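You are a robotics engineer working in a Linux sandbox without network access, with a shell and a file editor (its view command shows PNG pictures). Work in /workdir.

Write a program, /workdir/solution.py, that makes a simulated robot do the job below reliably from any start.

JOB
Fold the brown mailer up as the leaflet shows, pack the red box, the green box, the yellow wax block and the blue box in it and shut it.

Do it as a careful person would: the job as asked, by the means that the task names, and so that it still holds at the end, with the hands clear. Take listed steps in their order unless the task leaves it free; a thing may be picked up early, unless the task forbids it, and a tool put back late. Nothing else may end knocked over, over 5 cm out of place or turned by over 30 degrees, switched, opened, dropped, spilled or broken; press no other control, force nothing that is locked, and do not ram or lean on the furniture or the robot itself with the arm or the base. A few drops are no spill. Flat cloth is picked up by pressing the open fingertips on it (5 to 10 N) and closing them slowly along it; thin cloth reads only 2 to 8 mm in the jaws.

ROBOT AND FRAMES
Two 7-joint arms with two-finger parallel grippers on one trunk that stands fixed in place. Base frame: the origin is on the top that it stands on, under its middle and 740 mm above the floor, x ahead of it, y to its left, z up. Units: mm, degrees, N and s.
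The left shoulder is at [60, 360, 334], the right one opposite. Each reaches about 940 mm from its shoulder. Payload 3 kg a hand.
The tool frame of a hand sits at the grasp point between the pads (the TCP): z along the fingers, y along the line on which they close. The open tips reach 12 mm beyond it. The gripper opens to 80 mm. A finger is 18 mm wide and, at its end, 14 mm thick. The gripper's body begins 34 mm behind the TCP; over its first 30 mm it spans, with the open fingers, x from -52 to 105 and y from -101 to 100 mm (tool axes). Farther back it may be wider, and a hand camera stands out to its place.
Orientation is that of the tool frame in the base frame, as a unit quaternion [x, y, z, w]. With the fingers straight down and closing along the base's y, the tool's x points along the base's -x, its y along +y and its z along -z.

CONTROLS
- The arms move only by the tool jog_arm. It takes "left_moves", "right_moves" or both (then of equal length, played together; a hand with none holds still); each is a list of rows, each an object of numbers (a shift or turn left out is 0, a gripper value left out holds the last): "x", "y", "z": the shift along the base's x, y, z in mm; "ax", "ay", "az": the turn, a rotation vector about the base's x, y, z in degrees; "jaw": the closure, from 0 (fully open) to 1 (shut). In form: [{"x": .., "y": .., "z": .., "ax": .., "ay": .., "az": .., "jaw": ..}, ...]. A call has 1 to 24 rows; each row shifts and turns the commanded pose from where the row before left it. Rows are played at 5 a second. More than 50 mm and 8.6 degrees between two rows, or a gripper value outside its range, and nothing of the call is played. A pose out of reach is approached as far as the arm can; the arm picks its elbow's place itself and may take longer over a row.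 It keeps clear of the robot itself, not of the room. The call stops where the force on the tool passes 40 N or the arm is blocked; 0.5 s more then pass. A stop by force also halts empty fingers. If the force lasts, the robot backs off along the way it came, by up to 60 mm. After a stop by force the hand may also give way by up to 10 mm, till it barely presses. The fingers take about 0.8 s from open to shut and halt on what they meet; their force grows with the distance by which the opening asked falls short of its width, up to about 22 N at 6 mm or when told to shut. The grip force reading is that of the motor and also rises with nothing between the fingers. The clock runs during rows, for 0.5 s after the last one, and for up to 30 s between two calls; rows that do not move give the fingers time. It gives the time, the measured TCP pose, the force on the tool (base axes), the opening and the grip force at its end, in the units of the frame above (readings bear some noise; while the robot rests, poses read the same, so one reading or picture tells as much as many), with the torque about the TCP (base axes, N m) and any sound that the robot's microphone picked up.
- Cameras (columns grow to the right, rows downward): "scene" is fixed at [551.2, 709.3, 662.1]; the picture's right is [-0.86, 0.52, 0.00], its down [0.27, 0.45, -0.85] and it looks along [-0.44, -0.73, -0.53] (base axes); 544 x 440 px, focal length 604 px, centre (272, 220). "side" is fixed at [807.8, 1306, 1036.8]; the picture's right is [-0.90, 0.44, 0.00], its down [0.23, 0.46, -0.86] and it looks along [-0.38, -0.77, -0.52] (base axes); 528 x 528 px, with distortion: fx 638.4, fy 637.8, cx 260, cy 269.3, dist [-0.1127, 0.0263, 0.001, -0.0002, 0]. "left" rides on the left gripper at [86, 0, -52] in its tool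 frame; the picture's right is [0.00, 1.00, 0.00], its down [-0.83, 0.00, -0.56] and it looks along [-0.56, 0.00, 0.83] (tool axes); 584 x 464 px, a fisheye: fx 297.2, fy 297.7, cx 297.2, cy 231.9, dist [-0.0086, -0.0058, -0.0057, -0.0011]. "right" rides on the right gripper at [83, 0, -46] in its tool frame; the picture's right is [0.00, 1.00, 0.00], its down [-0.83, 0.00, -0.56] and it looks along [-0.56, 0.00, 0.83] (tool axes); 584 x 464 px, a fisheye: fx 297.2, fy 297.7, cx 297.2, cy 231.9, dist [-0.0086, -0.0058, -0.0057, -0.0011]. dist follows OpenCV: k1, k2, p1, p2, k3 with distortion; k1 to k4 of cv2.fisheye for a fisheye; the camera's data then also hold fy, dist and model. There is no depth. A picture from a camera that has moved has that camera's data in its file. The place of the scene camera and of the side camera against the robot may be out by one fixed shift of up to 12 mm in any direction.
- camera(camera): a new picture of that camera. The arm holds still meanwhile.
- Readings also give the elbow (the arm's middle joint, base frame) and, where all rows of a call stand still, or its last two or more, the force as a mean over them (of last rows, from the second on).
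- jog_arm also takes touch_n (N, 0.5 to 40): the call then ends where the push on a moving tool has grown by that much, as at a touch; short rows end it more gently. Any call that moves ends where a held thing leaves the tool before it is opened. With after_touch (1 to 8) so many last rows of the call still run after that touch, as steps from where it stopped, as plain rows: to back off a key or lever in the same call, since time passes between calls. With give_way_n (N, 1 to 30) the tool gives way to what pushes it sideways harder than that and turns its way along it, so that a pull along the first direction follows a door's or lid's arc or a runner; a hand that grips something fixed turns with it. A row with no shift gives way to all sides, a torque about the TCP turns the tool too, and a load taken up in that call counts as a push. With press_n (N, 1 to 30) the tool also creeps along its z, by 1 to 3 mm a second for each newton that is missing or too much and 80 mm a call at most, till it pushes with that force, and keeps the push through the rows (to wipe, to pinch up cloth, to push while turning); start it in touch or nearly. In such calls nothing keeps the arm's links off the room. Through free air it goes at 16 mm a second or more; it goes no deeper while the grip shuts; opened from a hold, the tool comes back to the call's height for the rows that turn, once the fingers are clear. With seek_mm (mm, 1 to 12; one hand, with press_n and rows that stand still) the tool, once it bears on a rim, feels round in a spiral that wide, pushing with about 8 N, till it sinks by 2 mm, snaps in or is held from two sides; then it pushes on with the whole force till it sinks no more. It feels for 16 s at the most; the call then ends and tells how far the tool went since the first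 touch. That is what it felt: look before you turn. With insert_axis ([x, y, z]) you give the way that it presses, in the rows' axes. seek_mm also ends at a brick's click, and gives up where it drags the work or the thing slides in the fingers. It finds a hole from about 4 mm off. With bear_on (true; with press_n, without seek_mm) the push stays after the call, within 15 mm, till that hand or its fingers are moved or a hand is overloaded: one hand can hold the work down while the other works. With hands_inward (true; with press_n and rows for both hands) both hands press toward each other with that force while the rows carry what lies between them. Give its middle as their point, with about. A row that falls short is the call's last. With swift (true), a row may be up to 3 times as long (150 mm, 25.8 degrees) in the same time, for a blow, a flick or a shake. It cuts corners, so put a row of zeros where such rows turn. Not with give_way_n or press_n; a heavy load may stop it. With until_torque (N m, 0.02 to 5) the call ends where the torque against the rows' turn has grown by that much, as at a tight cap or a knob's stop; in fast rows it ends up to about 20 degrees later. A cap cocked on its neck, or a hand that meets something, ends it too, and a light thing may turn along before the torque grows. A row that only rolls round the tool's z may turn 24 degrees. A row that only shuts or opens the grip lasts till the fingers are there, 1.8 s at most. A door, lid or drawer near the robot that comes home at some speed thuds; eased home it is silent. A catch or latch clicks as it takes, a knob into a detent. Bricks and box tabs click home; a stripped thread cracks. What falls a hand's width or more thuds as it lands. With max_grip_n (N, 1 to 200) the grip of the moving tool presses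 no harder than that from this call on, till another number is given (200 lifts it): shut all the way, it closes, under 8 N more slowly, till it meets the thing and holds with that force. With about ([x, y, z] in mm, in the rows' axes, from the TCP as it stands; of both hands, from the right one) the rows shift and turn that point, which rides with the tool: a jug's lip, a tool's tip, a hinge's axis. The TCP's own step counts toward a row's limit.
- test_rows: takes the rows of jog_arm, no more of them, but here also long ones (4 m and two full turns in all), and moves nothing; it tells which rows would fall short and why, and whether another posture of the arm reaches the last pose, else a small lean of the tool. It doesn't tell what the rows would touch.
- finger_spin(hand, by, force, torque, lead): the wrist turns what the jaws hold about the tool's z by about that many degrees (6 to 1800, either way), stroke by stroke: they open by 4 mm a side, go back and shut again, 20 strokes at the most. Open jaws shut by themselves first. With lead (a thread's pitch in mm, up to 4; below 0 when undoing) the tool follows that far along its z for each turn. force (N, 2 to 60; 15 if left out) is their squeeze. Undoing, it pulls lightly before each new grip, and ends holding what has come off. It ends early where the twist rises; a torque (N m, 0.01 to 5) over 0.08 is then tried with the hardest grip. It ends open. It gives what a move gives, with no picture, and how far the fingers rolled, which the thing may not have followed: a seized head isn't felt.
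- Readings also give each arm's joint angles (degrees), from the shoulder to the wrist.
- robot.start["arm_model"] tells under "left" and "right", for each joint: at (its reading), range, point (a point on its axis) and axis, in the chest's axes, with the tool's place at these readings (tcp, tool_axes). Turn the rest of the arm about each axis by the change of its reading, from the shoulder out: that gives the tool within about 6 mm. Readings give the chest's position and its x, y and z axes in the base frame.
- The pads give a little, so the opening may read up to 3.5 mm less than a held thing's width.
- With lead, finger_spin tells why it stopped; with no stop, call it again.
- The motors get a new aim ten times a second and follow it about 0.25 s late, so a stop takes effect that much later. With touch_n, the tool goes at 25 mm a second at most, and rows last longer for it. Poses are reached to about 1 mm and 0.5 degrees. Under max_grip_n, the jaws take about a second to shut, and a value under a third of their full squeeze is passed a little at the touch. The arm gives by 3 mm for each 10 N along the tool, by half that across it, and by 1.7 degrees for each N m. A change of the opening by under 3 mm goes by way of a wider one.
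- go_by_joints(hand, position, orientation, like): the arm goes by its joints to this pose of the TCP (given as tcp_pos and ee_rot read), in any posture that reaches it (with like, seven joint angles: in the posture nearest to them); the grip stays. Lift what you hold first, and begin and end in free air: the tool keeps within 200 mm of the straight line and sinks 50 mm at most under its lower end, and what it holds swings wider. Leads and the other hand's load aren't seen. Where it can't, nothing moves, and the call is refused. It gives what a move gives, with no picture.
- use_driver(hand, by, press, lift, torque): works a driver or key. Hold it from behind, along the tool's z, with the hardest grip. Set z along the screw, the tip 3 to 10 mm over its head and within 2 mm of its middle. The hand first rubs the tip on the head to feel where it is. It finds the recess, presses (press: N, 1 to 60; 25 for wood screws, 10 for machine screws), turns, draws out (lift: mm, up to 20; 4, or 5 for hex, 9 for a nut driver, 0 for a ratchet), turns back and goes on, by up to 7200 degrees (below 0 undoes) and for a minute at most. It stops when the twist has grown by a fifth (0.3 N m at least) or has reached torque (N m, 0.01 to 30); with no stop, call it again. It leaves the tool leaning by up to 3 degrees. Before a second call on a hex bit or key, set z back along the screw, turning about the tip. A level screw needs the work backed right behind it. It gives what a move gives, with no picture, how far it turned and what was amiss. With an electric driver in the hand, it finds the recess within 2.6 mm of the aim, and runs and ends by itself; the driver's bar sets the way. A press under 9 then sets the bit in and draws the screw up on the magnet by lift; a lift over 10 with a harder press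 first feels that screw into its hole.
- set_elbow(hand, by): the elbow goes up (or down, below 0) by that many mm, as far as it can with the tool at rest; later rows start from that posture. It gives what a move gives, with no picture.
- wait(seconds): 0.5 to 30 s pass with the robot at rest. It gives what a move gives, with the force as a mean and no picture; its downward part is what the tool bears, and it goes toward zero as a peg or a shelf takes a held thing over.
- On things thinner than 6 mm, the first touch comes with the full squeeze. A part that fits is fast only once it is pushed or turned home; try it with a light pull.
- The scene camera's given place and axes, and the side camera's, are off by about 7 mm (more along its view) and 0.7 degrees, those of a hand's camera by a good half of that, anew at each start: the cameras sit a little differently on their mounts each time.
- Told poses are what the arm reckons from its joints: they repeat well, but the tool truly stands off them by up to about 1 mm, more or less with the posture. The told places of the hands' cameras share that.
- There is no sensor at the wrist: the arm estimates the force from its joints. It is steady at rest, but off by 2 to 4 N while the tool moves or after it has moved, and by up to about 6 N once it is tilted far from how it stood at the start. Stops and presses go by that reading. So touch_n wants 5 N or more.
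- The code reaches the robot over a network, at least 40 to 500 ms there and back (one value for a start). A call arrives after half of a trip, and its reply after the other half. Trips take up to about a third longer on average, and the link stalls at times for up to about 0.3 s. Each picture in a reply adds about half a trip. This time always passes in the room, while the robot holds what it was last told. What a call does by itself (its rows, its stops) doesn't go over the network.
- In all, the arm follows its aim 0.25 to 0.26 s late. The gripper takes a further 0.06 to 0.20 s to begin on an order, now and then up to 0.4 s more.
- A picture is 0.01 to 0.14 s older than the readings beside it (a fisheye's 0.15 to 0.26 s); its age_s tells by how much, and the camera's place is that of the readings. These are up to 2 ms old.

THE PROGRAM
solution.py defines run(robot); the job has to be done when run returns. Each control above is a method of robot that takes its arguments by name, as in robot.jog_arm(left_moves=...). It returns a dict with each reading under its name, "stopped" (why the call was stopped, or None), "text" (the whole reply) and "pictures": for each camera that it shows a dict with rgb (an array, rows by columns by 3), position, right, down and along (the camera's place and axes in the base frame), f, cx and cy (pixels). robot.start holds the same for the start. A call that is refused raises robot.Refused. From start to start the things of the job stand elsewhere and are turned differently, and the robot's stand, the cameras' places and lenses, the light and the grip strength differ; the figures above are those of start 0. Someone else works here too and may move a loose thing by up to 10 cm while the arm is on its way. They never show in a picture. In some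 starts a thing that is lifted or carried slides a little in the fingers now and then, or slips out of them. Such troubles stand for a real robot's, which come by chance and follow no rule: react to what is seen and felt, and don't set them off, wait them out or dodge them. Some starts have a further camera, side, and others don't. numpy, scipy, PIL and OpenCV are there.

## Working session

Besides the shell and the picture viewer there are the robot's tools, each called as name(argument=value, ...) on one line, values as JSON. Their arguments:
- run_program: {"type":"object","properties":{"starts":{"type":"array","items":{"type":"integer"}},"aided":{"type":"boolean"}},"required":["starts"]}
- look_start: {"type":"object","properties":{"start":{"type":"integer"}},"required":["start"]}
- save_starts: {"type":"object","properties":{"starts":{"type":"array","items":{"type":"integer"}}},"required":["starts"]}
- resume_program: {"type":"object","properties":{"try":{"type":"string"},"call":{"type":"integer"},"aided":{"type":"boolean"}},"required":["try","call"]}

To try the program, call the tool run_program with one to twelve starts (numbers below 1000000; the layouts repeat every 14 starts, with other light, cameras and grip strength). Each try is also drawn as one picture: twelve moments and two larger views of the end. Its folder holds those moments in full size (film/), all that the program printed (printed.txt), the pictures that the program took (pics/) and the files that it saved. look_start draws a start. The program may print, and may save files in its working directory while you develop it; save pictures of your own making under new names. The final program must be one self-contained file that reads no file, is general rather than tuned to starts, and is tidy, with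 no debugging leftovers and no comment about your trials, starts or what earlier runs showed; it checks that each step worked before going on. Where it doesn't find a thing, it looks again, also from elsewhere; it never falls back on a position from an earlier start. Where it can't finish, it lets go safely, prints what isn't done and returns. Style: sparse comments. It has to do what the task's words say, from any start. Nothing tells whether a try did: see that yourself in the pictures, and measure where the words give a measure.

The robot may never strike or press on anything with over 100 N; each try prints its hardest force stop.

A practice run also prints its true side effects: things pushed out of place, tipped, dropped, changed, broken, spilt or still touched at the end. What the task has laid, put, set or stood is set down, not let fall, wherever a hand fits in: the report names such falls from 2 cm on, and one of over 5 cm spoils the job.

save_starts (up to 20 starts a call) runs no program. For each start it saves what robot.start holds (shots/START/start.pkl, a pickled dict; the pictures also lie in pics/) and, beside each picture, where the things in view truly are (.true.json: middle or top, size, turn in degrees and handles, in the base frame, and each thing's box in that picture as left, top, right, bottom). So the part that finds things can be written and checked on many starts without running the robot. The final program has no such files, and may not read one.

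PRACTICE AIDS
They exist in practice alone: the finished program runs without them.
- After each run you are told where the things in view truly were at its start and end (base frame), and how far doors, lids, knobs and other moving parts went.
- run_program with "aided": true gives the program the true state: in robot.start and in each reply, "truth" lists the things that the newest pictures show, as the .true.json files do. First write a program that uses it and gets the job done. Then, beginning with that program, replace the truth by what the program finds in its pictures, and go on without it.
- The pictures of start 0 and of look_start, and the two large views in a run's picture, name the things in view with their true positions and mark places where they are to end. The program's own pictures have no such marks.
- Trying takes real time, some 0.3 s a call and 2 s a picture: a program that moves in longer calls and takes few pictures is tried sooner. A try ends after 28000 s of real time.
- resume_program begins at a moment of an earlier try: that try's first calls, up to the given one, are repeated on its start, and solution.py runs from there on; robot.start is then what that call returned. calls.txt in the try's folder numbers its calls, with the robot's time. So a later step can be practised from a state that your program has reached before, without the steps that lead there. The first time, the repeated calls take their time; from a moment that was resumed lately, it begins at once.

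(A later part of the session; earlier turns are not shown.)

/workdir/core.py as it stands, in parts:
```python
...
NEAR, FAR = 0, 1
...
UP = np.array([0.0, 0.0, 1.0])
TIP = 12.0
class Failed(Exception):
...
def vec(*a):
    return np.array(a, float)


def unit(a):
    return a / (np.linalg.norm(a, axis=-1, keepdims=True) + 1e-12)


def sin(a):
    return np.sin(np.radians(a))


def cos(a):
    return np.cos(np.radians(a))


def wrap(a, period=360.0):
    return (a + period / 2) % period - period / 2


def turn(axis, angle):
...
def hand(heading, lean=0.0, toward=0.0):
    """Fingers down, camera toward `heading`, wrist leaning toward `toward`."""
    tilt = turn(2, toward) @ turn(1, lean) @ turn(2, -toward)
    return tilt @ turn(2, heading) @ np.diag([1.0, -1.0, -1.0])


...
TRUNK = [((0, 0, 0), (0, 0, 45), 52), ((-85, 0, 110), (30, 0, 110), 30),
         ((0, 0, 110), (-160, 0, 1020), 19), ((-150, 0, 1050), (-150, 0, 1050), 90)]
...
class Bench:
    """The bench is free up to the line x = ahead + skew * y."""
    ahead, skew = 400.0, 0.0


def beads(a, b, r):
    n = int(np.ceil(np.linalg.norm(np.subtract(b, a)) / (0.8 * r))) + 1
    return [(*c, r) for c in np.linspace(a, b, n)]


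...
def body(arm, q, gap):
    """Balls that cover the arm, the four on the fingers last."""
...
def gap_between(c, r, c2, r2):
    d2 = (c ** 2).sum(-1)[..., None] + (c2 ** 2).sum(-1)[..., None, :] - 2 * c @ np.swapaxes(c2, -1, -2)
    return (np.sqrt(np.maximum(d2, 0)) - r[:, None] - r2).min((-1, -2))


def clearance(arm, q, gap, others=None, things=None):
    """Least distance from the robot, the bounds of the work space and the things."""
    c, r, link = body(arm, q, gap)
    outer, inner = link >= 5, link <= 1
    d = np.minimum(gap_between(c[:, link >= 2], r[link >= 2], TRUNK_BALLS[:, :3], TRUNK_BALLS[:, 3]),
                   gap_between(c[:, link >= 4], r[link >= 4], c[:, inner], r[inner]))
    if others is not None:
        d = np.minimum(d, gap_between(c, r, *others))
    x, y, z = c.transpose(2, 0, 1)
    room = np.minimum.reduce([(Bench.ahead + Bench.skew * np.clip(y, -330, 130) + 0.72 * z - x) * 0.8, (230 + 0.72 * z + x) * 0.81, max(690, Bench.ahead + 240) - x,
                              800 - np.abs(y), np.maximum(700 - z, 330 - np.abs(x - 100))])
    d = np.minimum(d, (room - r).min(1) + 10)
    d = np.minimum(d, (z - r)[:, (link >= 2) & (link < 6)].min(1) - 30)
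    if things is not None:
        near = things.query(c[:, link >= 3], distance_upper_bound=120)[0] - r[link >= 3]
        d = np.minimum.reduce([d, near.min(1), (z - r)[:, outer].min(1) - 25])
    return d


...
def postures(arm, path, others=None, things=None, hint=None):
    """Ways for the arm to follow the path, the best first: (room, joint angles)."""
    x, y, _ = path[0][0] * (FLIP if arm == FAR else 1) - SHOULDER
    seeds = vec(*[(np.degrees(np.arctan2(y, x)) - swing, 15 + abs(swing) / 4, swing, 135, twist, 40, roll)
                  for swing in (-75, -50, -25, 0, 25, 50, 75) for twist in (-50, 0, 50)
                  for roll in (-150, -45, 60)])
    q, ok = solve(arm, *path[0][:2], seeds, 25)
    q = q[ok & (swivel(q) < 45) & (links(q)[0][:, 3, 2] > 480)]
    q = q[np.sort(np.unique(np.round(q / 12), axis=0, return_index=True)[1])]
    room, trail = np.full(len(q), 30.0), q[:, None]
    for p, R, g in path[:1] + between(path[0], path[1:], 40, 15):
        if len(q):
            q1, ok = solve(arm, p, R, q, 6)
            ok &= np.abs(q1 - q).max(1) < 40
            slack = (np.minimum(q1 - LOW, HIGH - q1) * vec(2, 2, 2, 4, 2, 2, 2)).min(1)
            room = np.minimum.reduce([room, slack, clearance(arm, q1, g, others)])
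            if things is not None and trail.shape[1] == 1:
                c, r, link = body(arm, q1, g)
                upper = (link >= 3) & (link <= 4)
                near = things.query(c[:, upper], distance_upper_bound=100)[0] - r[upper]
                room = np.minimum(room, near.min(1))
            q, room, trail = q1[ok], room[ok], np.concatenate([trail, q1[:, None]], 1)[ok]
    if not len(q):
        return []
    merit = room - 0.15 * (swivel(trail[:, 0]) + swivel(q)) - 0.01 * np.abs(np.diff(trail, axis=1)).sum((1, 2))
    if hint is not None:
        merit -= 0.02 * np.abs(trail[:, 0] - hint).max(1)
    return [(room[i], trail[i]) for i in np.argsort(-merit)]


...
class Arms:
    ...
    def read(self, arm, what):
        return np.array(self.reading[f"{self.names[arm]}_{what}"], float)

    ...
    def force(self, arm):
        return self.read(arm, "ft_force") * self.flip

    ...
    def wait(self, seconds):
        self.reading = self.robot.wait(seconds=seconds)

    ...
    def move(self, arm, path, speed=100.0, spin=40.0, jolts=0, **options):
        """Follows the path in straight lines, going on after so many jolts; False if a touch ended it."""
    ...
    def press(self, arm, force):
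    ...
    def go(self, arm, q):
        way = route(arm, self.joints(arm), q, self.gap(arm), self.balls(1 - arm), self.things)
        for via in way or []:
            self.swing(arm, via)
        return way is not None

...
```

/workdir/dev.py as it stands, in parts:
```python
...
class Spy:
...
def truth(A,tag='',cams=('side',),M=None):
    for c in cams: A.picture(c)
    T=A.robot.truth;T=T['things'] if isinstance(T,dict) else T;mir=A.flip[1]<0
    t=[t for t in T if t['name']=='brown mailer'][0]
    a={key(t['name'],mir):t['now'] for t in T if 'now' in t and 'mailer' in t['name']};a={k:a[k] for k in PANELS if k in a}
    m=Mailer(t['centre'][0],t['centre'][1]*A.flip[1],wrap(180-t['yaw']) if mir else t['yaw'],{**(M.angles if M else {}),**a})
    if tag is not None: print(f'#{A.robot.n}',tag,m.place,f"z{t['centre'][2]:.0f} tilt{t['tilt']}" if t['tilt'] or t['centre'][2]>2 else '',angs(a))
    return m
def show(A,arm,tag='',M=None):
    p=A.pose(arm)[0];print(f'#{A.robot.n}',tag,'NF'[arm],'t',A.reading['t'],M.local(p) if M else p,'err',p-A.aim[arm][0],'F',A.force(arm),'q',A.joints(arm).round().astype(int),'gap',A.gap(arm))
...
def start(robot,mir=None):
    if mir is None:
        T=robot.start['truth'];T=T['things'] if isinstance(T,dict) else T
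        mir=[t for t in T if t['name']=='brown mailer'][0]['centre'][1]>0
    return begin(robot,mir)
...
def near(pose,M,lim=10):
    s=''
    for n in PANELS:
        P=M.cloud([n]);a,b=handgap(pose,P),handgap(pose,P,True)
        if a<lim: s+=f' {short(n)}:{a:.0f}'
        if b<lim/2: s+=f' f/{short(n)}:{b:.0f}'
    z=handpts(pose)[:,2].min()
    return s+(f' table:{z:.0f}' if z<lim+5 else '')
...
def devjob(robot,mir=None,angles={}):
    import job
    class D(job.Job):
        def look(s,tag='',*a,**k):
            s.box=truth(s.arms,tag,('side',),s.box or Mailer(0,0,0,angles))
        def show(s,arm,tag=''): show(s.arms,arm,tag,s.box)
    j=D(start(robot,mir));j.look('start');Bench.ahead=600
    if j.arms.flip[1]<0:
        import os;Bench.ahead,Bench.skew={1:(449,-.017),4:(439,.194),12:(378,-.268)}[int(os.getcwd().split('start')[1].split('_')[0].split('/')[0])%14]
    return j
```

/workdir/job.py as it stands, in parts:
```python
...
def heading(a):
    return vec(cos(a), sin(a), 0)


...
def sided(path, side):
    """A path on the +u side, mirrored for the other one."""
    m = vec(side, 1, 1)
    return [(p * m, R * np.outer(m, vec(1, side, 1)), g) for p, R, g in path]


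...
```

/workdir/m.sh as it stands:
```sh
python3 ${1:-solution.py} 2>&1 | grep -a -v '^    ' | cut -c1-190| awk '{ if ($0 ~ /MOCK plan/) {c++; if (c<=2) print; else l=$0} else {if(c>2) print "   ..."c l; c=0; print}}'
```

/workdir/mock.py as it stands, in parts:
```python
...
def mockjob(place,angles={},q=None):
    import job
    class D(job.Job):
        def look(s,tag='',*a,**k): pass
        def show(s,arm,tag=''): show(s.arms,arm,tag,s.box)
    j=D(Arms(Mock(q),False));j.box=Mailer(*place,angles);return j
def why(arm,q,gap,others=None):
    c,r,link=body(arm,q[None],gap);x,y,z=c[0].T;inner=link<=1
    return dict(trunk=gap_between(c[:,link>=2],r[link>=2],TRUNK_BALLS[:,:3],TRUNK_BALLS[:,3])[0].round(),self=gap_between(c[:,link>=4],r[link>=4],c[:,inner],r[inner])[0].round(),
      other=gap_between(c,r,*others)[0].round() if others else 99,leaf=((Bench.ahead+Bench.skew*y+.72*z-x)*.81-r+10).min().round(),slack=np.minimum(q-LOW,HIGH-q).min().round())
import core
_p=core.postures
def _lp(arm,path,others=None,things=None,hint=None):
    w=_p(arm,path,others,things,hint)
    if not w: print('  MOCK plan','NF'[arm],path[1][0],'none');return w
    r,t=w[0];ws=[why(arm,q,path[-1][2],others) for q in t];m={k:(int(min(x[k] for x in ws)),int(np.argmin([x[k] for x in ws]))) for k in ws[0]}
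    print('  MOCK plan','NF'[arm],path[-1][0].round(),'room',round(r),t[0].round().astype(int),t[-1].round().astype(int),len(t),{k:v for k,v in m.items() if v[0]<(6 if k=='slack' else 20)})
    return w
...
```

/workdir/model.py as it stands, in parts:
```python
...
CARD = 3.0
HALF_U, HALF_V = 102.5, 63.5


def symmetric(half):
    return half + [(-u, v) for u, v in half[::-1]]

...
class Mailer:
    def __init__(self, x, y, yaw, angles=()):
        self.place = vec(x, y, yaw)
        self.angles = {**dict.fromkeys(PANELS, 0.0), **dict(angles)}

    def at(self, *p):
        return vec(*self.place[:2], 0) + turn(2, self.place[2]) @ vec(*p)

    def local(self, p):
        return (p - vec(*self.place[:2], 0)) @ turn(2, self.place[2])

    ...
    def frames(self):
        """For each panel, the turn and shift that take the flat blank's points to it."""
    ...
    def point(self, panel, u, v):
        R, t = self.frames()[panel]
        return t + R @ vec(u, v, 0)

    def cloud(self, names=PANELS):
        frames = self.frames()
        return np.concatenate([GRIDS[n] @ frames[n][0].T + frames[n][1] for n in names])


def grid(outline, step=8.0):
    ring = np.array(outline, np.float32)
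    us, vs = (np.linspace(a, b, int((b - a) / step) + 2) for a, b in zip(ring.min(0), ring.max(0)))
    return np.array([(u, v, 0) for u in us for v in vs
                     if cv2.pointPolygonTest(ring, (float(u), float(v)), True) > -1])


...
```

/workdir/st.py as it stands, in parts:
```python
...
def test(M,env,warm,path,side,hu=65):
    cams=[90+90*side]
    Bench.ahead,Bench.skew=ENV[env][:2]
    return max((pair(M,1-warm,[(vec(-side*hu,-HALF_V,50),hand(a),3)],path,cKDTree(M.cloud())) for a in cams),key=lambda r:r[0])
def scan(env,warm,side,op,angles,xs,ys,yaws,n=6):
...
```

```bash
cd /workdir && cat > t.py <<'E'
from st import *
import sys,st,job
t=time.time()
st.test.__defaults__=(80,)
up={'front':90,'back':65,'lid':-12,('outer',1):53,('rim',1):20,('inner',1):5,('front ear',1):84,('back ear',1):80}
for env in sys.argv[1:]:
  for op in ('be','fe','lift','roll'):
    scan(env,NEAR,-1,op,up,range(200,310,20),range(-110,10,20),range(85,140,10),5)
  for op in ('be','fe','lift','roll'):
    scan(env,FAR,1,op,dict(front=90,back=65,lid=-12),range(220,310,20),range(-210,-110,20),range(95,150,10),5)
print(time.time()-t)
E
export OMP_NUM_THREADS=1 OPENBLAS_NUM_THREADS=1; python3 t.py A 1 > a.txt & python3 t.py 4 12 > b.txt; wait; cat a.txt b.txt
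```

```text
A be -1 40 [((240, -70, 135), 30, 24), ((260, -90, 135), 30, 47), ((260, -70, 135), 30, 27), ((280, -110, 135), 30, 32), ((280, -90, 135), 30, 32)]
A fe -1 100 [((240, -110, 125), 30, 25), ((240, -110, 135), 30, 31), ((240, -90, 85), 30, 35), ((240, -90, 135), 30, 30), ((240, -70, 85), 30, 34)]
A lift -1 90 [((240, -110, 135), 30, 31), ((240, -90, 135), 30, 30), ((240, -70, 135), 30, 24), ((260, -110, 115), 30, 22), ((260, -110, 125), 30, 37)]
A roll -1 44 [((220, -110, 135), 15, 16), ((220, -90, 135), 15, 12), ((220, -70, 135), 15, 8), ((240, -110, 135), 15, 31), ((240, -90, 125), 15, 14)]
A be 1 5 [((300, -170, 95), 22, 15), ((300, -190, 95), 21, 17), ((280, -170, 95), 3, 14), ((300, -190, 115), 1, 16), ((300, -210, 115), 0, 8)]
A fe 1 36 [((280, -150, 135), 30, 28), ((300, -170, 125), 30, 21), ((300, -190, 125), 26, 21), ((300, -190, 95), 30, 17), ((300, -170, 115), 29, 17)]
A lift 1 26 [((300, -190, 125), 30, 21), ((300, -170, 125), 30, 21), ((300, -190, 95), 30, 17), ((300, -170, 115), 30, 17), ((300, -190, 115), 30, 16)]
A roll 1 7 [((280, -170, 95), 15, 14), ((300, -190, 95), 15, 17), ((300, -170, 105), 15, 12), ((280, -170, 105), 12, 8), ((300, -190, 105), 4, 11)]
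1 be -1 33 [((260, -90, 135), 30, 42), ((260, -70, 135), 30, 22), ((240, -70, 135), 30, 21), ((260, -110, 135), 29, 43), ((280, -90, 125), 29, 37)]
1 fe -1 76 [((240, -90, 85), 30, 35), ((240, -70, 85), 30, 28), ((260, -90, 85), 30, 49), ((260, -70, 85), 30, 29), ((280, -70, 95), 30, 34)]
1 lift -1 60 [((280, -110, 105), 25, 40), ((280, -90, 105), 25, 40), ((280, -70, 105), 25, 24), ((260, -70, 105), 23, 24), ((300, -50, 95), 24, 15)]
1 roll -1 22 [((240, -90, 125), 15, 14), ((280, -110, 115), 12, 37), ((280, -90, 115), 12, 28), ((280, -70, 115), 12, 20), ((300, -50, 105), 12, 9)]
1 be 1 5 [((300, -190, 95), 21, 17), ((300, -170, 95), 22, 13), ((280, -170, 95), 3, 11), ((300, -190, 115), 1, 16), ((300, -210, 115), 0, 8)]
1 fe 1 25 [((280, -150, 135), 30, 21), ((300, -170, 125), 30, 19), ((300, -190, 125), 26, 19), ((300, -190, 95), 30, 17), ((280, -170, 125), 30, 16)]
1 lift 1 18 [((300, -190, 125), 30, 19), ((300, -170, 125), 30, 19), ((300, -190, 95), 30, 17), ((300, -190, 115), 30, 16), ((300, -170, 95), 30, 13)]
1 roll 1 7 [((280, -170, 95), 15, 11), ((300, -190, 95), 15, 17), ((300, -170, 105), 15, 8), ((280, -170, 105), 12, 8), ((300, -190, 105), 4, 11)]
253.76624464988708
4 be -1 31 [((300, -10, 105), 26, 10), ((280, -30, 115), 17, 14), ((300, -30, 105), 17, 13), ((220, -70, 135), 14, 8), ((260, -10, 125), 14, 6)]
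4 fe -1 55 [((240, -90, 85), 30, 35), ((240, -70, 85), 30, 34), ((240, -50, 85), 30, 33), ((240, -30, 85), 27, 31), ((260, -10, 85), 28, 19)]
4 lift -1 45 [((240, -90, 95), 19, 23), ((240, -70, 95), 18, 24), ((260, -50, 85), 18, 49), ((280, -110, 85), 18, 54), ((280, -90, 85), 18, 67)]
4 roll -1 1 [((240, -10, 115), -3, 6)]
4 be 1 9 [((280, -130, 95), 18, 13), ((300, -130, 95), 9, 14), ((280, -150, 95), 8, 25), ((300, -150, 95), 6, 12), ((260, -130, 95), 4, 14)]
4 fe 1 23 [((260, -130, 115), 30, 15), ((260, -130, 95), 29, 14), ((260, -130, 105), 30, 14), ((280, -150, 95), 22, 25), ((280, -130, 95), 25, 13)]
4 lift 1 19 [((260, -130, 95), 24, 14), ((280, -150, 95), 22, 25), ((280, -130, 95), 25, 13), ((260, -150, 105), 19, 15), ((280, -170, 95), 19, 14)]
4 roll 1 18 [((260, -150, 95), 15, 8), ((280, -170, 95), 15, 14), ((280, -150, 105), 15, 9), ((280, -130, 95), 15, 13), ((280, -130, 105), 15, 13)]
12 be -1 27 [((240, -70, 135), 30, 24), ((280, -110, 125), 26, 18), ((240, -90, 135), 24, 30), ((260, -110, 135), 24, 17), ((280, -90, 125), 27, 13)]
12 fe -1 51 [((240, -90, 85), 30, 35), ((240, -70, 85), 30, 34), ((240, -70, 95), 28, 24), ((260, -90, 85), 27, 47), ((220, -70, 85), 30, 18)]
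12 lift -1 49 [((280, -110, 105), 30, 40), ((280, -90, 105), 27, 38), ((260, -70, 105), 23, 21), ((280, -70, 105), 23, 18), ((260, -90, 105), 20, 22)]
12 roll -1 19 [((280, -90, 115), 15, 28), ((280, -110, 115), 14, 37), ((240, -90, 125), 13, 14), ((280, -70, 115), 12, 18), ((240, -110, 125), 9, 25)]
12 be 1 5 [((300, -190, 95), 21, 17), ((300, -170, 95), 22, 5), ((280, -170, 95), 3, 5), ((300, -190, 115), 1, 16), ((300, -210, 115), 0, 8)]
12 fe 1 24 [((260, -130, 135), 30, 22), ((280, -170, 125), 29, 16), ((280, -150, 125), 24, 20), ((240, -130, 135), 23, 17), ((300, -190, 115), 23, 16)]
12 lift 1 21 [((300, -190, 115), 23, 16), ((300, -190, 105), 30, 11), ((300, -170, 115), 18, 18), ((280, -170, 125), 17, 16), ((300, -210, 125), 21, 9)]
12 roll 1 8 [((300, -190, 95), 15, 17), ((300, -170, 105), 15, 6), ((280, -170, 95), 15, 5), ((260, -150, 115), 14, 4), ((280, -170, 105), 12, 8)]
234.15181159973145
```

```bash
cd /workdir
python3 - <<'E'
s=open('core.py').read()
s=s.replace('''    """The bench is free up to the line x = ahead + skew * y."""
    ahead, skew = 400.0, 0.0
''','''    """What bounds the work: the middle and facing of the leaflet's foot, and the edge of the goods' board."""
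    leaflet, board = (900.0, 0.0, 0.0), (70.0, 0.0)

    @classmethod
    def room(cls, c):
        x, y, z = np.moveaxis(c, -1, 0)
        depth, along, _ = np.moveaxis((c - vec(*cls.leaflet[:2], 0)) @ turn(2, cls.leaflet[2]), -1, 0)
        leaflet = np.maximum.reduce([0.58 * z - 0.81 * depth, np.abs(along) - 215, z - 270])
        return np.minimum.reduce([leaflet, 0.58 * z + 0.81 * (x + 230), max(690, cls.leaflet[0] + 240) - x,
                                  800 - np.abs(y), np.maximum(700 - z, 330 - np.abs(x - 100))])
''')
a=s.index('    x, y, z = c.transpose(2, 0, 1)');b=s.index('    d = np.minimum(d, (z - r)[:, (link >= 2)')
s=s[:a]+'''    z = c[..., 2]
    d = np.minimum(d, (Bench.room(c) - r).min(1) + 5)
'''+s[b:]
s=s.replace('''            if things is not None and trail.shape[1] == 1:
                c, r, link = body(arm, q1, g)
                upper = (link >= 3) & (link <= 4)''','''            if things is not None:
                c, r, link = body(arm, q1, g)
                upper = (link >= 3) & (link <= 5)''')
open('core.py','w').write(s)
s=open('dev.py').read()
a=s.index("    j=D(start(robot,mir))")
s=s[:a]+'''    import os;setenv(int(os.getcwd().split('start')[1].split('_')[0].split('/')[0])%14)
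    j=D(start(robot,mir));j.look('start')
    return j
ROWS={0:(179,-.01),1:(145,.03),2:(210,-.18),3:(196,-.06),4:(212,-.05),5:(154,.13),6:(165,.11),7:(197,.03),8:(187,-.06),9:(205,-.12),10:(188,-.06),11:(184,.14),12:(198,-.16),13:(188,0)}
def setenv(L):
    Bench.leaflet={1:(451.5,-161.7,1),4:(427,-63,-11),12:(413,-130,15)}.get(L,(900,0,0));Bench.board=(ROWS[L][0]-76,ROWS[L][1])
'''
open('dev.py','w').write(s)
s=open('mock.py').read()
s=s.replace("leaf=((Bench.ahead+Bench.skew*y+.72*z-x)*.81-r+10).min().round()","leaf=(Bench.room(c[0])-r+5).min().round()")
open('mock.py','w').write(s)
E
cat > t.py <<'E'
from dev import *
from job import *
def ear_path(end, side, table):
    e, path = (1 if end == "back" else -1), []
    for angle, radius, height, lean, gap in table:
        H, n = hand(-90, lean, 0), heading(-e * (angle + 90))
        tip = vec(99.5, e * HALF_V, height) + radius * heading(-e * angle)
        tip -= n * (CARD / 2 + 9 * abs(n @ H[:, 0]) + 6 * abs(n @ H[:, 1]))
        path.append((tip - (6 + gap / 2) * H[:, 1] - TIP * H[:, 2], H, gap))
    return sided(path, side)
T=[(-18,52,18,30,0),(0,50,18,30,0),(25,50,18,28,0),(50,48,23,22,0),(75,46,32,14,10),(100,45,34,8,30),(125,43,36,8,50),(150,42,36,8,60)]
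for b,l in ((62,-12),(66,-12),(72,-6),(76,0)):
  for row,p in zip(T,ear_path('back',1,T)):
    M=Mailer(0,0,0,{'front':90,'back':b,'lid':l,('back ear',1):max(row[0],0)})
    print(b,row[0],p[0],near(p,M))
E
python3 t.py
```

```text
62 -18 [156.5  90.7  25.4]  f/be+:-0 wing+:2 table:6
62 0 [160.7  74.   25.4]  f/be+:-6 table:6
62 25 [160.8  53.2  25.8]  f/be+:-5 table:10
62 50 [149.3  34.2  31.9]  be+:9 f/be+:-3
62 75 [134.1  21.5  41. ]  f/be+:-1
62 100 [122.9  17.6  43. ]  f/be+:2
62 125 [116.6  21.7  43.6] 
62 150 [106.6  31.9  42.9] 
66 -18 [156.5  90.7  25.4]  lid:7 f/be+:-1 wing+:-4 table:6
66 0 [160.7  74.   25.4]  f/be+:-7 table:6
66 25 [160.8  53.2  25.8]  f/be+:-4 table:10
66 50 [149.3  34.2  31.9]  f/be+:-4
66 75 [134.1  21.5  41. ]  f/be+:-2
66 100 [122.9  17.6  43. ]  f/be+:1
66 125 [116.6  21.7  43.6] 
66 150 [106.6  31.9  42.9] 
72 -18 [156.5  90.7  25.4]  lid:-1 f/be+:1 wing+:-15 table:6
72 0 [160.7  74.   25.4]  lid:7 f/be+:-6 wing+:-3 table:6
72 25 [160.8  53.2  25.8]  f/be+:-5 table:10
72 50 [149.3  34.2  31.9]  f/be+:-5
72 75 [134.1  21.5  41. ]  f/be+:-1
72 100 [122.9  17.6  43. ]  f/be+:0
72 125 [116.6  21.7  43.6] 
72 150 [106.6  31.9  42.9]  wing+:10
76 -18 [156.5  90.7  25.4]  lid:-3 f/be+:4 wing+:-25 table:6
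76 0 [160.7  74.   25.4]  lid:1 f/be+:-5 wing+:-13 table:6
76 25 [160.8  53.2  25.8]  lid:9 f/be+:-4 wing+:4 table:10
76 50 [149.3  34.2  31.9]  f/be+:-4
76 75 [134.1  21.5  41. ]  f/be+:-1
76 100 [122.9  17.6  43. ]  f/be+:1
76 125 [116.6  21.7  43.6]  f/be+:5
76 150 [106.6  31.9  42.9]  lid:3 wing+:1
```

```bash
cd /workdir && cat > t.py <<'E'
from dev import *
from job import *
def ear_path(end, side, table):
    e, path = (1 if end == "back" else -1), []
    for angle, radius, height, lean, forward, gap in table:
        H, n = turn(0,forward)@hand(-90, lean, 0), heading(-e * (angle + 90))
        tip = vec(99.5, e * HALF_V, height) + radius * heading(-e * angle)
        tip -= n * (CARD / 2 + 9 * abs(n @ H[:, 0]) + 6 * abs(n @ H[:, 1]))
        path.append((tip - (6 + gap / 2) * H[:, 1] - TIP * H[:, 2], H, gap))
    return sided(path, side)
T=[(-24,50,20,20,18,0),(0,48,20,20,18,0),(25,48,20,18,10,0),(50,48,24,15,2,0),(75,46,32,10,0,10),(100,45,34,8,0,30),(125,43,36,8,2,50),(150,42,36,8,8,60)]
for b,l in ((62,-12),(72,-6),(76,0)):
  for row,p in zip(T,ear_path('back',1,T)):
    M=Mailer(0,0,0,{'front':90,'back':b,'lid':l,('back ear',1):max(row[0],0),('front ear',1):84})
    print(b,row[0],p[0],near(p,M))
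E
python3 t.py
```

```text
62 -24 [150.4  91.1  28.8]  f/be+:-1
62 0 [157.2  71.3  28.8]  f/be+:-4
62 25 [157.6  52.6  29.4]  f/be+:-5
62 50 [148.3  33.9  34. ]  be+:9 f/be+:-3
62 75 [133.5  21.5  41.9]  f/be+:-1
62 100 [122.9  17.6  43. ]  f/be+:2
62 125 [116.6  21.4  43.6] 
62 150 [106.5  31.1  42.8]  front:7 fe+:9
72 -24 [150.4  91.1  28.8]  lid:3 f/be+:-6 wing+:-2
72 0 [157.2  71.3  28.8]  f/be+:-6
72 25 [157.6  52.6  29.4]  f/be+:-5
72 50 [148.3  33.9  34. ]  f/be+:-6
72 75 [133.5  21.5  41.9]  f/be+:-2
72 100 [122.9  17.6  43. ]  f/be+:0
72 125 [116.6  21.4  43.6] 
72 150 [106.5  31.1  42.8]  front:7 fe+:9
76 -24 [150.4  91.1  28.8]  lid:-4 f/be+:-4 wing+:-9
76 0 [157.2  71.3  28.8]  f/be+:-6 wing+:7
76 25 [157.6  52.6  29.4]  f/be+:-5
76 50 [148.3  33.9  34. ]  f/be+:-4
76 75 [133.5  21.5  41.9]  f/be+:-1
76 100 [122.9  17.6  43. ]  f/be+:1
76 125 [116.6  21.4  43.6] 
76 150 [106.5  31.1  42.8]  front:7 fe+:9 wing+:10
```

```bash
cd /workdir && cp job.py job_old1.py && python3 - <<'E'
s=open('core.py').read()
s=s.replace('''        return np.minimum.reduce([leaflet, 0.58''','''        beside = np.maximum(cls.board[0] + cls.board[1] * x - y, x - 320)
        goods = np.minimum(np.maximum(beside, z - 12), np.maximum(beside + 20, z - 32))
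        return np.minimum.reduce([np.where(z > 5, leaflet, 99), goods, 0.58''')
open('core.py','w').write(s)
s=open('model.py').read()
s=s.replace('''

def grid(outline''','''
    def put(self, place, **angles):
        return Mailer(*place, {**self.angles, **angles})

    def room(self):
        """How far the card is from what it may not touch; flat card slides under the robot's feet."""
        points = self.cloud()
        standing = points[points[:, 2] > 6]
        room = min(Bench.room(points).min(), REACH - 25 - points[:, 0].mean())
        if len(standing):
            room = min(room, gap_between(standing, np.full(len(standing), 5), FEET[:, :3], FEET[:, 3]))
        return room

    def way(self, goal):
        """Places that lead to the goal, each shifted to where the card has room."""
        steps = int(max(abs(goal[2] - self.place[2]) / 15, np.linalg.norm(goal[:2] - self.place[:2]) / 50)) + 1
        shifts = [vec(x, y, 0) for x in range(-75, 76, 15) for y in range(-45, 46, 15)]
        places, last = [], np.zeros(3)
        for place in np.linspace(self.place, goal, steps + 1)[1:-1]:
            last = max(shifts, key=lambda shift: min(20, self.put(place + shift).room())
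                       - 0.05 * np.linalg.norm(shift) - 0.05 * np.linalg.norm(shift - last))
            places.append(place + last)
        return places + [vec(*goal)]


def grid(outline''')
s=s.replace('''HALF_U, HALF_V = 102.5, 63.5
''','''HALF_U, HALF_V = 102.5, 63.5
REACH = 310.0
FEET = np.array([b for c in TRUNK[:3] for b in beads(*c)]
                + [(60, -360, z, r) for z, r in ((10, 95), (50, 90), (90, 80), (130, 72), (170, 70), (230, 75))])
''')
s=s.replace("self.place = vec(x, y, yaw)","self.place = vec(x, y, yaw)")
open('model.py','w').write(s)
E
cat > job.py <<'E'
from model import *


# ---------------------------------------------------------------- strokes

def lowest(R, gap):
    """How far the fingertips reach below the TCP."""
    return -R[2, 2] * TIP + abs(R[2, 0]) * 9 + abs(R[2, 1]) * (gap / 2 + 8)


def heading(a):
    return vec(cos(a), sin(a), 0)


def raised(pose, by):
    return pose[0] + by * UP, pose[1], pose[2]


def moved(path, by):
    return [(p + by, R, g) for p, R, g in path]


def resting(u, v, z, R, gap):
    return vec(u, v, z + lowest(R, gap)), R, gap


def sided(path, side):
    """A path on the +u side, mirrored for the other one."""
    m = vec(side, 1, 1)
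    return [(p * m, R * np.outer(m, vec(1, side, 1)), g) for p, R, g in path]


def flap_path(crease, out, length, table, gap):
    """Carries a flap on the fingers' flank; rows are angle, lean, overlap and squeeze."""
    o, path = heading(out), []

    def ray(a):
        return cos(a) * o + sin(a) * UP

    for angle, lean, overlap, squeeze in table:
        edge = crease + (length - squeeze) * ray(angle) + CARD / 2 * ray(angle - 90)
        corner = edge - overlap * ray(max(angle, 90 - lean))
        path.append((corner + TIP * ray(90 - lean) + 9 * ray(-lean), hand(out + 180, lean, out), gap))
    return path


def poke(u, angle, radius, lean):
    """The fingertips behind the back wall and lid."""
    R = hand(-90, lean, 90)
    return vec(u, HALF_V + radius * cos(angle), radius * sin(angle)) - R @ vec(9, 0, TIP), R, 40


def ear_path(end, side, wall):
    """The inner finger sweeps an ear round; rows are angle, radius, height, two leans and opening."""
    e, path = (1 if end == "back" else -1), []
    for angle, radius, height, lean, forward, gap in EAR_BACK if end == "back" else EAR_FRONT:
        H, n = turn(0, forward) @ hand(-90, lean, 0), heading(-e * (angle + 90))
        tip = vec(99.5, e * HALF_V, height) + radius * heading(-e * angle)
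        tip -= n * (CARD / 2 + 9 * abs(n @ H[:, 0]) + 6 * abs(n @ H[:, 1]))
        tip[1] += e * 42 * cos(wall) / sin(wall) * np.interp(angle, (0, 50), (1, 0))
        path.append((tip - (6 + gap / 2) * H[:, 1] - TIP * H[:, 2], H, gap))
    return sided(moved(path[:1], vec(15 + 15 * e, 0, 0)) + path, side)


def side_lift(side):
    return flap_path(vec(side * HALF_U, -34, CARD / 2), 90 - 90 * side, 134, SIDE_LIFT, 0)


def roll_path(side, table):
    """The inner finger rolls the side flap over; rows are its three bends, where it bears, leans and opening."""
    path = []
    for outer, rim, inner, reach, lean, forward, gap in table:
        R, t = Mailer(0, 0, 0, {("outer", 1): outer, ("rim", 1): rim, ("inner", 1): inner}).frames()["inner", 1]
        H, bend = turn(0, forward) @ hand(-90, lean, 0), outer + rim + inner + lean
        if bend < 90:
            corner = t + R @ vec(234.5, 0, -CARD / 2) + (61.5 - reach) * H[:, 2]
        else:
            corner = t + R @ vec(173 + reach, 0, -CARD / 2)
        path.append((corner + (13 * (bend < 180) + gap / 2) * H[:, 1] - TIP * H[:, 2], H, gap))
    return sided(path, side)


def hook_path(box):
    """One finger draws the lid forward by its wing till the back wall stands upright."""
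    H, path = hand(180, 15, -90), []
    for back, behind, depth in ((box.angles["back"], 30, -70), (box.angles["back"], 30, 25), (80, 0, 25), (UPRIGHT, 0, 25)):
        edge = box.put((0, 0, 0), back=back, lid=box.angles["lid"] + 2).point(("wing", 1), 135, 228)
        path.append((edge + vec(0, behind + 4.5, -depth) - H @ vec(0, 40, TIP), H, 80))
    return path


def wall_grip(u):
    return vec(u, -HALF_V, 50), hand(0 if u > 0 else 180), 0


UPRIGHT = 88
FRONT_LIFT = [(0, 0, -0.7, 0), (0, 0, 0.6, 6), (10, 0, 0, 7), (20, 0, 0, 7.5), (30, 0, 0, 7.5), (40, 0, 0, 7),
              (50, 0, 0, 6.5)]
FRONT_PUSH = [(12, 25, 4, -12), (12, 25, 4, 4), (28, 28, 10, 6), (45, 28, 14, 5), (60, 26, 14, 4), (75, 24, 13, 2),
              (90, 24, 11, 0), (105, 27, 10, 0), (120, 30, 9, 0), (135, 30, 9, 0), (149, 30, 9, 0)]
LID_LIFT = [(0, 0, -0.7, 0), (0, 0, 0.6, 5), (4, 0, 0, 5.5), (10, 0, 0, 6), (20, 0, 0, 6), (30, 4, 0, 6),
            (40, 9, 0, 7), (50, 14, 0, 8)]
SIDE_LIFT = [(0, 0, -0.7, 0), (0, 0, 0.6, 5), (6, 0, 0, 5)] + [(a, 0, 0, 5) for a in range(14, 99, 12)]
LID_PUSH = [(3.8, 265, 45), (4.2, 218, 45), (15, 214, 48), (30, 212, 50), (45, 212, 50), (60, 212, 52), (75, 213, 56),
            (90, 213, 60), (102, 213, 64)]
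BACK_PUSH = [(90, 212, 64), (78, 212, 64), (73, 139, 64), (65, 91, 64), (57, 62, 63), (57, 55, 62), (75, 55, 60),
             (95, 55, 60), (115, 55, 60), (135.5, 55, 60)]
LID_LEAVE = [(91, 62, 60), (78, 122, 64), (72, 215, 64), (66, 285, 50)]
EAR_FRONT = [(a, 43, 30, 0, 0, 60) for a in (-20, 10, 40, 70, 95, 120, 140)]
EAR_BACK = [(-14, 54, 20, 20, 18, 0), (0, 49, 20, 20, 18, 0), (25, 48, 20, 18, 10, 0), (50, 48, 24, 15, 2, 0),
            (75, 46, 32, 10, 0, 10), (100, 45, 34, 8, 0, 30), (125, 43, 35, 8, 0, 50), (150, 42, 35, 8, 4, 60)]
ROLL_UP = [(40, 8, 4, 46, 18, 0, 48), (58, 18, 10, 44, 14, 0, 48), (76, 22, 10, 44, 8, 4, 48), (90, 26, 10, 44, 4, 10, 48),
           (90, 42, 14, 44, 0, 12, 48)]
ROLL_IN = [(90, 60, 14, 44, 0, 12, 48), (90, 76, 15, 42, 4, 12, 46), (90, 88, 22, 35, 4, 12, 46), (90, 90, 35, 35, 0, 12, 42),
           (90, 90, 55, 38, 0, 12, 34), (90, 90, 75, 41, 0, 12, 22), (90, 90, 90, 40, 0, 12, 10)]
SPOTS = {1: (285, -175, 100), -1: (250, -90, 125)}


class Job:
    def __init__(self, arms):
        self.arms, self.box, self.grip = arms, None, {}

    def approach(self, arm, *paths):
        """Brings the hand to the start of one of the paths, which are given in the mailer's frame."""
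        self.arms.things = cKDTree(self.box.cloud())
        return self.arms.approach(arm, *map(self.box.path, paths))

    def reach(self, arm, path, height=90, slow=4):
        path = self.approach(arm, [raised(path[0], height)] + path)[1:]
        self.arms.move(arm, [raised(path[0], slow + 6), raised(path[0], slow)], speed=150)
        self.arms.move(arm, path[:1], speed=7, jolts=2)
        return path

    def hold(self, arm, u, v, R, gap, force=14):
        self.reach(arm, [resting(u, v, CARD - 1.5, R, gap)], slow=5)
        self.arms.press(arm, force)

    def let_go(self, arm, by=120):
        self.arms.move(arm, [raised(self.arms.aim[arm], by)], speed=150)
        if self.arms.pressing.pop(arm, None):
            self.arms.aim[arm] = (*self.arms.pose(arm), self.arms.aim[arm][2])

    def release(self, arm, by=70):
        self.arms.move(arm, [(*self.arms.aim[arm][:2], 60)] * 2)
        self.grip.pop(arm, None)
        self.let_go(arm, by)

    def park(self, arm):
        self.arms.things = cKDTree(self.box.cloud())
        self.arms.approach(arm, [(vec(360, 580 if arm == FAR else -580, 300), hand(180), 80)])

    def crease(self, arm, path, out, seconds=2):
        """Feels for the bench and a flap's edge, lifts the flap by that edge and lets it spring back."""
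        o = turn(2, self.box.place[2]) @ heading(out)
        path = self.reach(arm, moved(path[:1], 8 * heading(out) + 3 * UP) + path, slow=2)[1:]
        self.arms.shift(arm, -10 * UP, speed=7, jolts=2, touch_n=6)
        path = moved(path, UP * (self.arms.pose(arm)[0][2] + 0.9 - path[0][0][2]))
        if self.arms.move(arm, moved(path[:1], 8 * o) + moved(path[:1], -8 * o), speed=7, jolts=2, touch_n=5):
            raise Failed("an edge of the mailer wasn't felt")
        path = moved(path, o * ((self.arms.pose(arm)[0] - path[0][0]) @ o))
        self.show(arm,'edge')
        self.arms.move(arm, [raised(path[0], -1.3), path[1]], speed=8, jolts=2)
        self.arms.move(arm, path[2:], speed=20, jolts=3)
        self.arms.wait(seconds)
        self.look("lifted");self.show(arm)
        self.arms.move(arm, moved(path[-1:], 8 * o + 12 * UP) + moved(path[-1:], 40 * o + 15 * UP))
        self.look("rest")

    def drag(self, x, y, near=10.0):
        """Slides the mailer over the bench under the fingertips, which slip as they go."""
        for _ in range(8):
            shift = vec(x, y, 0) - self.box.at(0, 0, 0)
            if np.linalg.norm(shift) < near:
                return
            shift = unit(shift) * min(130, np.linalg.norm(shift) * 1.35)
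            ahead, strokes = -np.sign(sin(self.box.place[2])), []
            if self.box.angles["back"] > 15:
                spots = [(u, 40, hand(-90, 10, 90)) for u in (0, -12, -24)]
            else:
                spots = [(0, 115 if ahead > 0 else v, hand(a - self.box.place[2], 10, 40 - self.box.place[2]))
                         for v in (0, -35) for a in (40, 220)]
            for u, v, R in spots:
                p, R, g = self.box.path([resting(u, v, CARD - 2.5, R, 80)])[0]
                strokes.append([(p + 100 * UP, R, g), (p, R, g), (p + shift, R, g), (p + shift + 100 * UP, R, g)])
            self.arms.things = cKDTree(self.box.cloud())
            path = self.arms.approach(FAR, *strokes)
            self.arms.move(FAR, [raised(path[1], 12), raised(path[1], 6)], speed=200)
            self.arms.move(FAR, path[1:2], speed=7, jolts=2)
            self.arms.move(FAR, path[2:3], speed=16, jolts=8)
            self.arms.move(FAR, path[3:], speed=200)
            self.look()
        raise Failed("the mailer doesn't slide into place")

    def steer(self, arm, goal, grips):
        """Pinches the front wall, which sets it upright, and slides the mailer to the goal."""
        places = self.box.put(self.box.place, front=90).way(goal)
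        if arm not in self.grip:
            ways = []
            for p, R, _ in grips:
                edge = self.box.local(self.box.point("front", p[0], -112))
                ways.append(self.box.path([(edge + 60 * UP, R, 50), (edge, R, 50), (p, R, 0)])
                            + [Mailer(*place).path([(p, R, 0)])[0] for place in places])
            self.arms.things = cKDTree(self.box.cloud())
            way = self.arms.approach(arm, *ways)
            self.arms.move(arm, way[1:3] + way[2:3])
            if self.arms.gap(arm) < 0.5:
                raise Failed("the mailer wasn't gripped")
            self.grip[arm] = grips[[w is way for w in ways].index(True)]
        self.arms.move(arm, [Mailer(*place).path([self.grip[arm]])[0] for place in places], speed=70, spin=35, jolts=2)
        self.box = self.box.put(goal, front=90)
        self.look("steered")

    def station(self, side, paths, prop=None):
        """A place for the mailer at which one arm can follow the paths on that side while the other holds it."""
        worker = FAR if side > 0 else NEAR

        def room(box, enough):
            least, things = box.room() + 6, cKDTree(box.cloud())
            for holding in [[wall_grip(-70 * side)]] + ([prop] if prop else []):
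                ways = postures(1 - worker, box.path(holding), None, things) if least > enough else []
                if not ways:
                    return -99
                least, (c, r, _) = min(least, ways[0][0]), body(1 - worker, ways[0][1][-1:], 3)
                for path in paths:
                    ways = postures(worker, box.path(path), (c[0], r), things) if least > enough else []
                    least = min(least, ways[0][0] if ways else -99)
            return least

        places = [vec(*SPOTS[side]) + (x, y, a) for x in range(-45, 46, 15) for y in range(-45, 76, 15)
                  for a in range(-30, 31, 6)]
        places.sort(key=lambda place: np.linalg.norm((place - SPOTS[side]) * (1, 1, 2.5)))
        best = -20, None
        for rank, place in enumerate([self.box.place] + places):
            best = max(best, (room(self.box.put(place, front=90), best[0]), place), key=lambda option: option[0])
            if best[0] > 14 - rank / 40:
                break
        print('station', side, best, rank)
        if best[0] <= 0:
            raise Failed("there is no room to work on the mailer's side")
        return best[1]

    def present(self, side, paths, prop=None):
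        """Has one arm hold the mailer where the other can work on that side; returns the working arm."""
        worker, goal = FAR if side > 0 else NEAR, self.station(side, paths, prop)
        if worker in self.grip:
            self.steer(worker, goal, [])
            self.release(worker, 100)
            self.look("released")
        if 1 - worker not in self.grip:
            self.stand_by(worker)
        self.steer(1 - worker, goal, [wall_grip(-70 * side)])
        return worker

    def stand_by(self, arm):
        self.arms.things = cKDTree(self.box.cloud())
        self.arms.approach(arm, [(vec(370, 300 if arm == FAR else -480, 270), hand(0), 60)])

    def back_wall(self):
        self.hold(FAR, -15, -40, hand(-90, 12, -90), 80, 18)
        self.crease(NEAR, flap_path(vec(-25, HALF_V, CARD / 2), 90, 243.5, LID_LIFT, 40), 90)
        path = self.box.path([poke(-25, *row) for row in LID_PUSH])
        self.arms.move(NEAR, [raised(path[0], 60), path[0]])
        self.arms.move(NEAR, path[1:], speed=70, jolts=3)
        self.arms.wait(5)
        self.look("up")
        self.arms.move(NEAR, self.box.path([poke(-25, *row) for row in BACK_PUSH]), speed=45, jolts=3)
        self.arms.wait(15)
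        self.look("bent");self.show(NEAR);self.show(FAR)
        self.arms.move(NEAR, self.box.path([poke(-25, *row) for row in LID_LEAVE]))
        self.let_go(FAR)
        self.look("rest", back=70, lid=-12)
        self.park(NEAR)

    def front_wall(self):
        self.hold(FAR, 80, 10, hand(-90, 12, 90), 80, 20)
        crease = vec(0, -HALF_V, CARD / 2)
        self.crease(NEAR, flap_path(crease, -90, 62.5, FRONT_LIFT, 70), -90)
        path = self.box.path(flap_path(crease - vec(56, 0, 0), -90, 62.5, FRONT_PUSH, 70))
        self.arms.move(NEAR, [raised(path[0], 15)])
        self.arms.move(NEAR, path, speed=35, jolts=3)
        self.arms.wait(15)
        self.look("bent");self.show(NEAR);self.show(FAR)
        self.arms.move(NEAR, path[-2:4:-1], speed=80)
        self.let_go(NEAR)
        self.let_go(FAR)
        self.look("rest", front=87)

    def ears(self, side):
        paths = {end: ear_path(end, side, wall) for end, wall in (("front", 90), ("back", self.box.angles["back"]))}
        arm = self.present(side, paths.values())
        for end, path in paths.items():
            path = self.approach(arm, [(path[0][0] + vec(0, -40 * (end == "back"), 55), *path[0][1:])] + path)[1:]
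            self.arms.move(arm, path, speed=60, jolts=2)
            self.arms.wait(5)
            self.look("bent");self.show(arm)
            self.arms.move(arm, path[-2:3:-1] + [raised(path[4], 70)], speed=100)
            self.look("rest", {(end + " ear", side): 84})

    def side_up(self, side):
        path = side_lift(side)
        self.crease(self.present(side, [moved(path[:1], vec(10 * side, 0, 0)) + path]), path, 90 - 90 * side, 6)
        self.look(None, {("outer", side): 50, ("rim", side): 8})

    def roll(self, side, prop):
        up, down = roll_path(side, ROLL_UP), roll_path(side, ROLL_IN)
        arm = self.present(side, [up + down], hook_path(self.box) if prop else None)
        path = self.approach(arm, [raised(up[0], 50)] + up + down)
        self.arms.move(arm, path[1:len(up) + 1], speed=50, jolts=2)
        self.look("up");self.show(arm)
        if prop:
            self.release(1 - arm, 110)
            self.look("free")
            self.arms.move(1 - arm, self.approach(1 - arm, hook_path(self.box)), speed=60)
            self.look("prop", back=88)
        for row, pose in zip(ROLL_IN, self.box.path(down)):
            self.arms.move(arm, [pose], speed=25, jolts=1)
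            self.look(str(row[1:3]) + str(self.arms.force(arm)) + str(self.arms.gap(arm)))
        self.arms.shift(arm, 0 * UP, 0)
        self.look("shut", {("outer", side): 90, ("rim", side): 90, ("inner", side): 90});self.show(arm)
E
python3 - <<'E'
s=open('/workdir/mock.py').read()
s=s.replace("        def look(s,tag='',*a,**k): pass","        def look(s,tag='',a={},**k): s.box=Mailer(*s.box.place,{**s.box.angles,**a,**k})")
s=s.replace("    w=_p(arm,path,others,things,hint)\n","    w=_p(arm,path,others,things,hint)\n    if hint is None: return w\n")
open('/workdir/mock.py','w').write(s)
s=open('/workdir/dev.py').read()
s=s.replace("wrap(180-t['yaw']) if mir else t['yaw']","(wrap((180-t['yaw'] if mir else t['yaw'])-65)+65)")
open('/workdir/dev.py','w').write(s)
E
cat > solution.py <<'E'
import sys;sys.path.insert(0,'/workdir')
from dev import *
from job import *
def work(j):
    j.drag(245,-165)
    if MOCK: j.box=Mailer(240,-167,87)
    j.front_wall()
    j.park(NEAR)
    j.steer(FAR,vec(225,-130,222),[(vec(-25,-HALF_V,50),hand(a),0) for a in (0,180)])
    j.release(FAR)
    j.back_wall()
    j.steer(FAR,vec(245,-125,190),[wall_grip(70)])
    j.ears(1);j.side_up(1)
    j.ears(-1);j.side_up(-1)
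    j.roll(-1,True)
MOCK=False
def run(robot):
    try: work(devjob(robot,False))
    except Failed as e: print('FAILED',e)
if __name__=='__main__':
    from mock import *
    MOCK=True;setenv(0)
    j=mockjob((240,-167,87));t=time.time()
    try: work(j)
    except Failed as e: print('FAILED',e)
    print(j.arms.reading['t'],j.arms.robot.n,time.time()-t)
E
cat s_fold.py | head -24; export OMP_NUM_THREADS=1; ./m.sh
```

```text
import sys;sys.path.insert(0,'/workdir')
from dev import *
from job import *
def work(j,put=lambda *a,**k:0):
    A=j.arms
    for a in (NEAR,FAR): A.shift(a,vec(0,0,120),speed=200)
    j.park(NEAR)
    if j.box.place[2]>0:
        j.drag(245,-165);put(245,-165,j.box.place[2])
        j.front_wall();j.look('rest');put(*j.box.place,front=78);j.park(NEAR)
        j.steer(FAR,j.pinch('front',30,-112),[(215,-158,a) for a in (110,150,190,230,270)]);j.show(FAR);j.release(FAR);j.look('turned');put(215,-158,-90,front=78)
        j.back_wall(True)
    else:
        j.drag(74,-150,8);put(74,-150,j.box.place[2])
        j.back_wall(False);put(74,-150,j.box.place[2],back=40)
        j.drag(180,-165);put(180,-165,j.box.place[2],back=40)
        j.back_wall(True);put(180,-165,j.box.place[2],back=78)
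        j.steer(FAR,moved(j.pinch('tuck',0,290),vec(0,-15,0)),[(165,-185,-65),(158,-190,-40),(158,-190,-15),(158,-190,10),(175,-182,30),(215,-175,50),(240,-175,70),(245,-175,90)]);j.show(FAR);j.release(FAR);j.look('turned')
        put(245,-175,90,back=78)
        j.front_wall();j.look('rest')
def run(robot):
    try: work(devjob(robot))
    except Failed as e: print('FAILED',e)
if __name__=='__main__':
  MOCK plan F [234. -87.  15.] room 30 [ 60  13   8 143 -34  23 -84] [ 66  28  -1 137 -49  14 -70] 5 {}
  MOCK plan N [ 349. -173.   55.] room 3 [ 13   0  17 161   0  19  33] [ 15   9  13 164 -17   7  48] 12 {'other': (3, 11)}
#10 edge N t 18.8 [  -0.  -136.3   11.6] err [0. 0. 0.] F [0. 0. 0.] q [ 23  21   2 157 -22   2  50] gap 70.0
  MOCK tight 12 N 4 10 [ 350.8 -172.8   54.4] [ 16.   9.  12. 164. -16.   7.  47.]
#13  N t 26.4 [  -0.1 -111.    54.3] err [-0.  -0.1 -0.1] F [0. 0. 0.] q [ 16   9  12 164 -16   7  47] gap 70.0
#18  N t 51.2 [-56.1 -32.1  36.3] err [-0.1 -0.1  0.1] F [0. 0. 0.] q [ -4  12  28 163  15  34  14] gap 70.0
#18  F t 51.2 [80.1 10.  15.1] err [0. 0. 0.] F [0. 0. 0.] q [ 67  28  -1 137 -48  14 -70] gap 80.0
  MOCK plan N [ 360. -580.  300.] room 30 [-40 -29   3 153   2  57 -38] [-40 -29   3 153   2  57 -38] 2 {}
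  MOCK plan F [201. -66.  50.] room 30 [ 61  28   5 115  -4  37 -24] [ 97  21 -20 145  25  17  96] 17 {}
   ...4  MOCK plan N [ 396. -282.  190.] room 30 [  2   4  -2 156   0  20  49] [  9 -17  -1 159  16  46  45] 16 {}
#40 edge N t 94.4 [-25.  317.3  11.6] err [0. 0. 0.] F [0. 0. 0.] q [  2  22   0 153   2   4  48] gap 40.0
#45  N t 111.6 [-25.  228.9 189.3] err [-0.1  0.1 -0. ] F [0. 0. 0.] q [ 10 -17  -1 159  16  46  45] gap 40.0
#53  N t 153.6 [-24.4  39.2  36.7] err [-0.4 -0.5 -0.1] F [0. 0. 0.] q [ 15  23   5 152  65  60   6] gap 40.0
#53  F t 153.6 [-15.1 -40.   15.1] err [0. 0. 0.] F [0. 0. 0.] q [ 81  29 -13 144 -29  -3  52] gap 80.0
  MOCK plan N [ 360. -580.  300.] room 30 [-40 -29   3 153   2  57 -38] [-40 -29   3 153   2  57 -38] 2 {}
  MOCK plan F [165. -75.  50.] room 3 [103  15 -20 138  11  28 116] [ 89  19 -10 146  12  15  77] 10 {'trunk': (3, 7), 'slack': (3, 0)}
  MOCK tight 61 F 2 12 [165.  -74.6  50. ] [ 89.  19. -10. 146.  12.  15.  78.]
station 1 (np.float64(15.462031905209386), array([ 270., -175.,  100.])) 2
  MOCK plan F [370. 300. 270.] room 30 [  10  -39    1  164    0   55 -169] [  10  -39    1  164    0   55 -169] 2 {}
  MOCK plan N [ 345. -233.   50.] room 30 [ 138   32  -97  167   64   36 -119] [ 105   24  -62  162   76   22 -129] 8 {}
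  MOCK route 2 0.0 [112.   52.7]
  MOCK plan F [277. -62.  42.] room -32 [  54   10   -2  149    1   22 -118] [  64   23   -1  141    1   16 -108] 11 {'other': (-32, 10)}
FAILED the left arm finds no free way
192.4 70 2.6011674404144287
```

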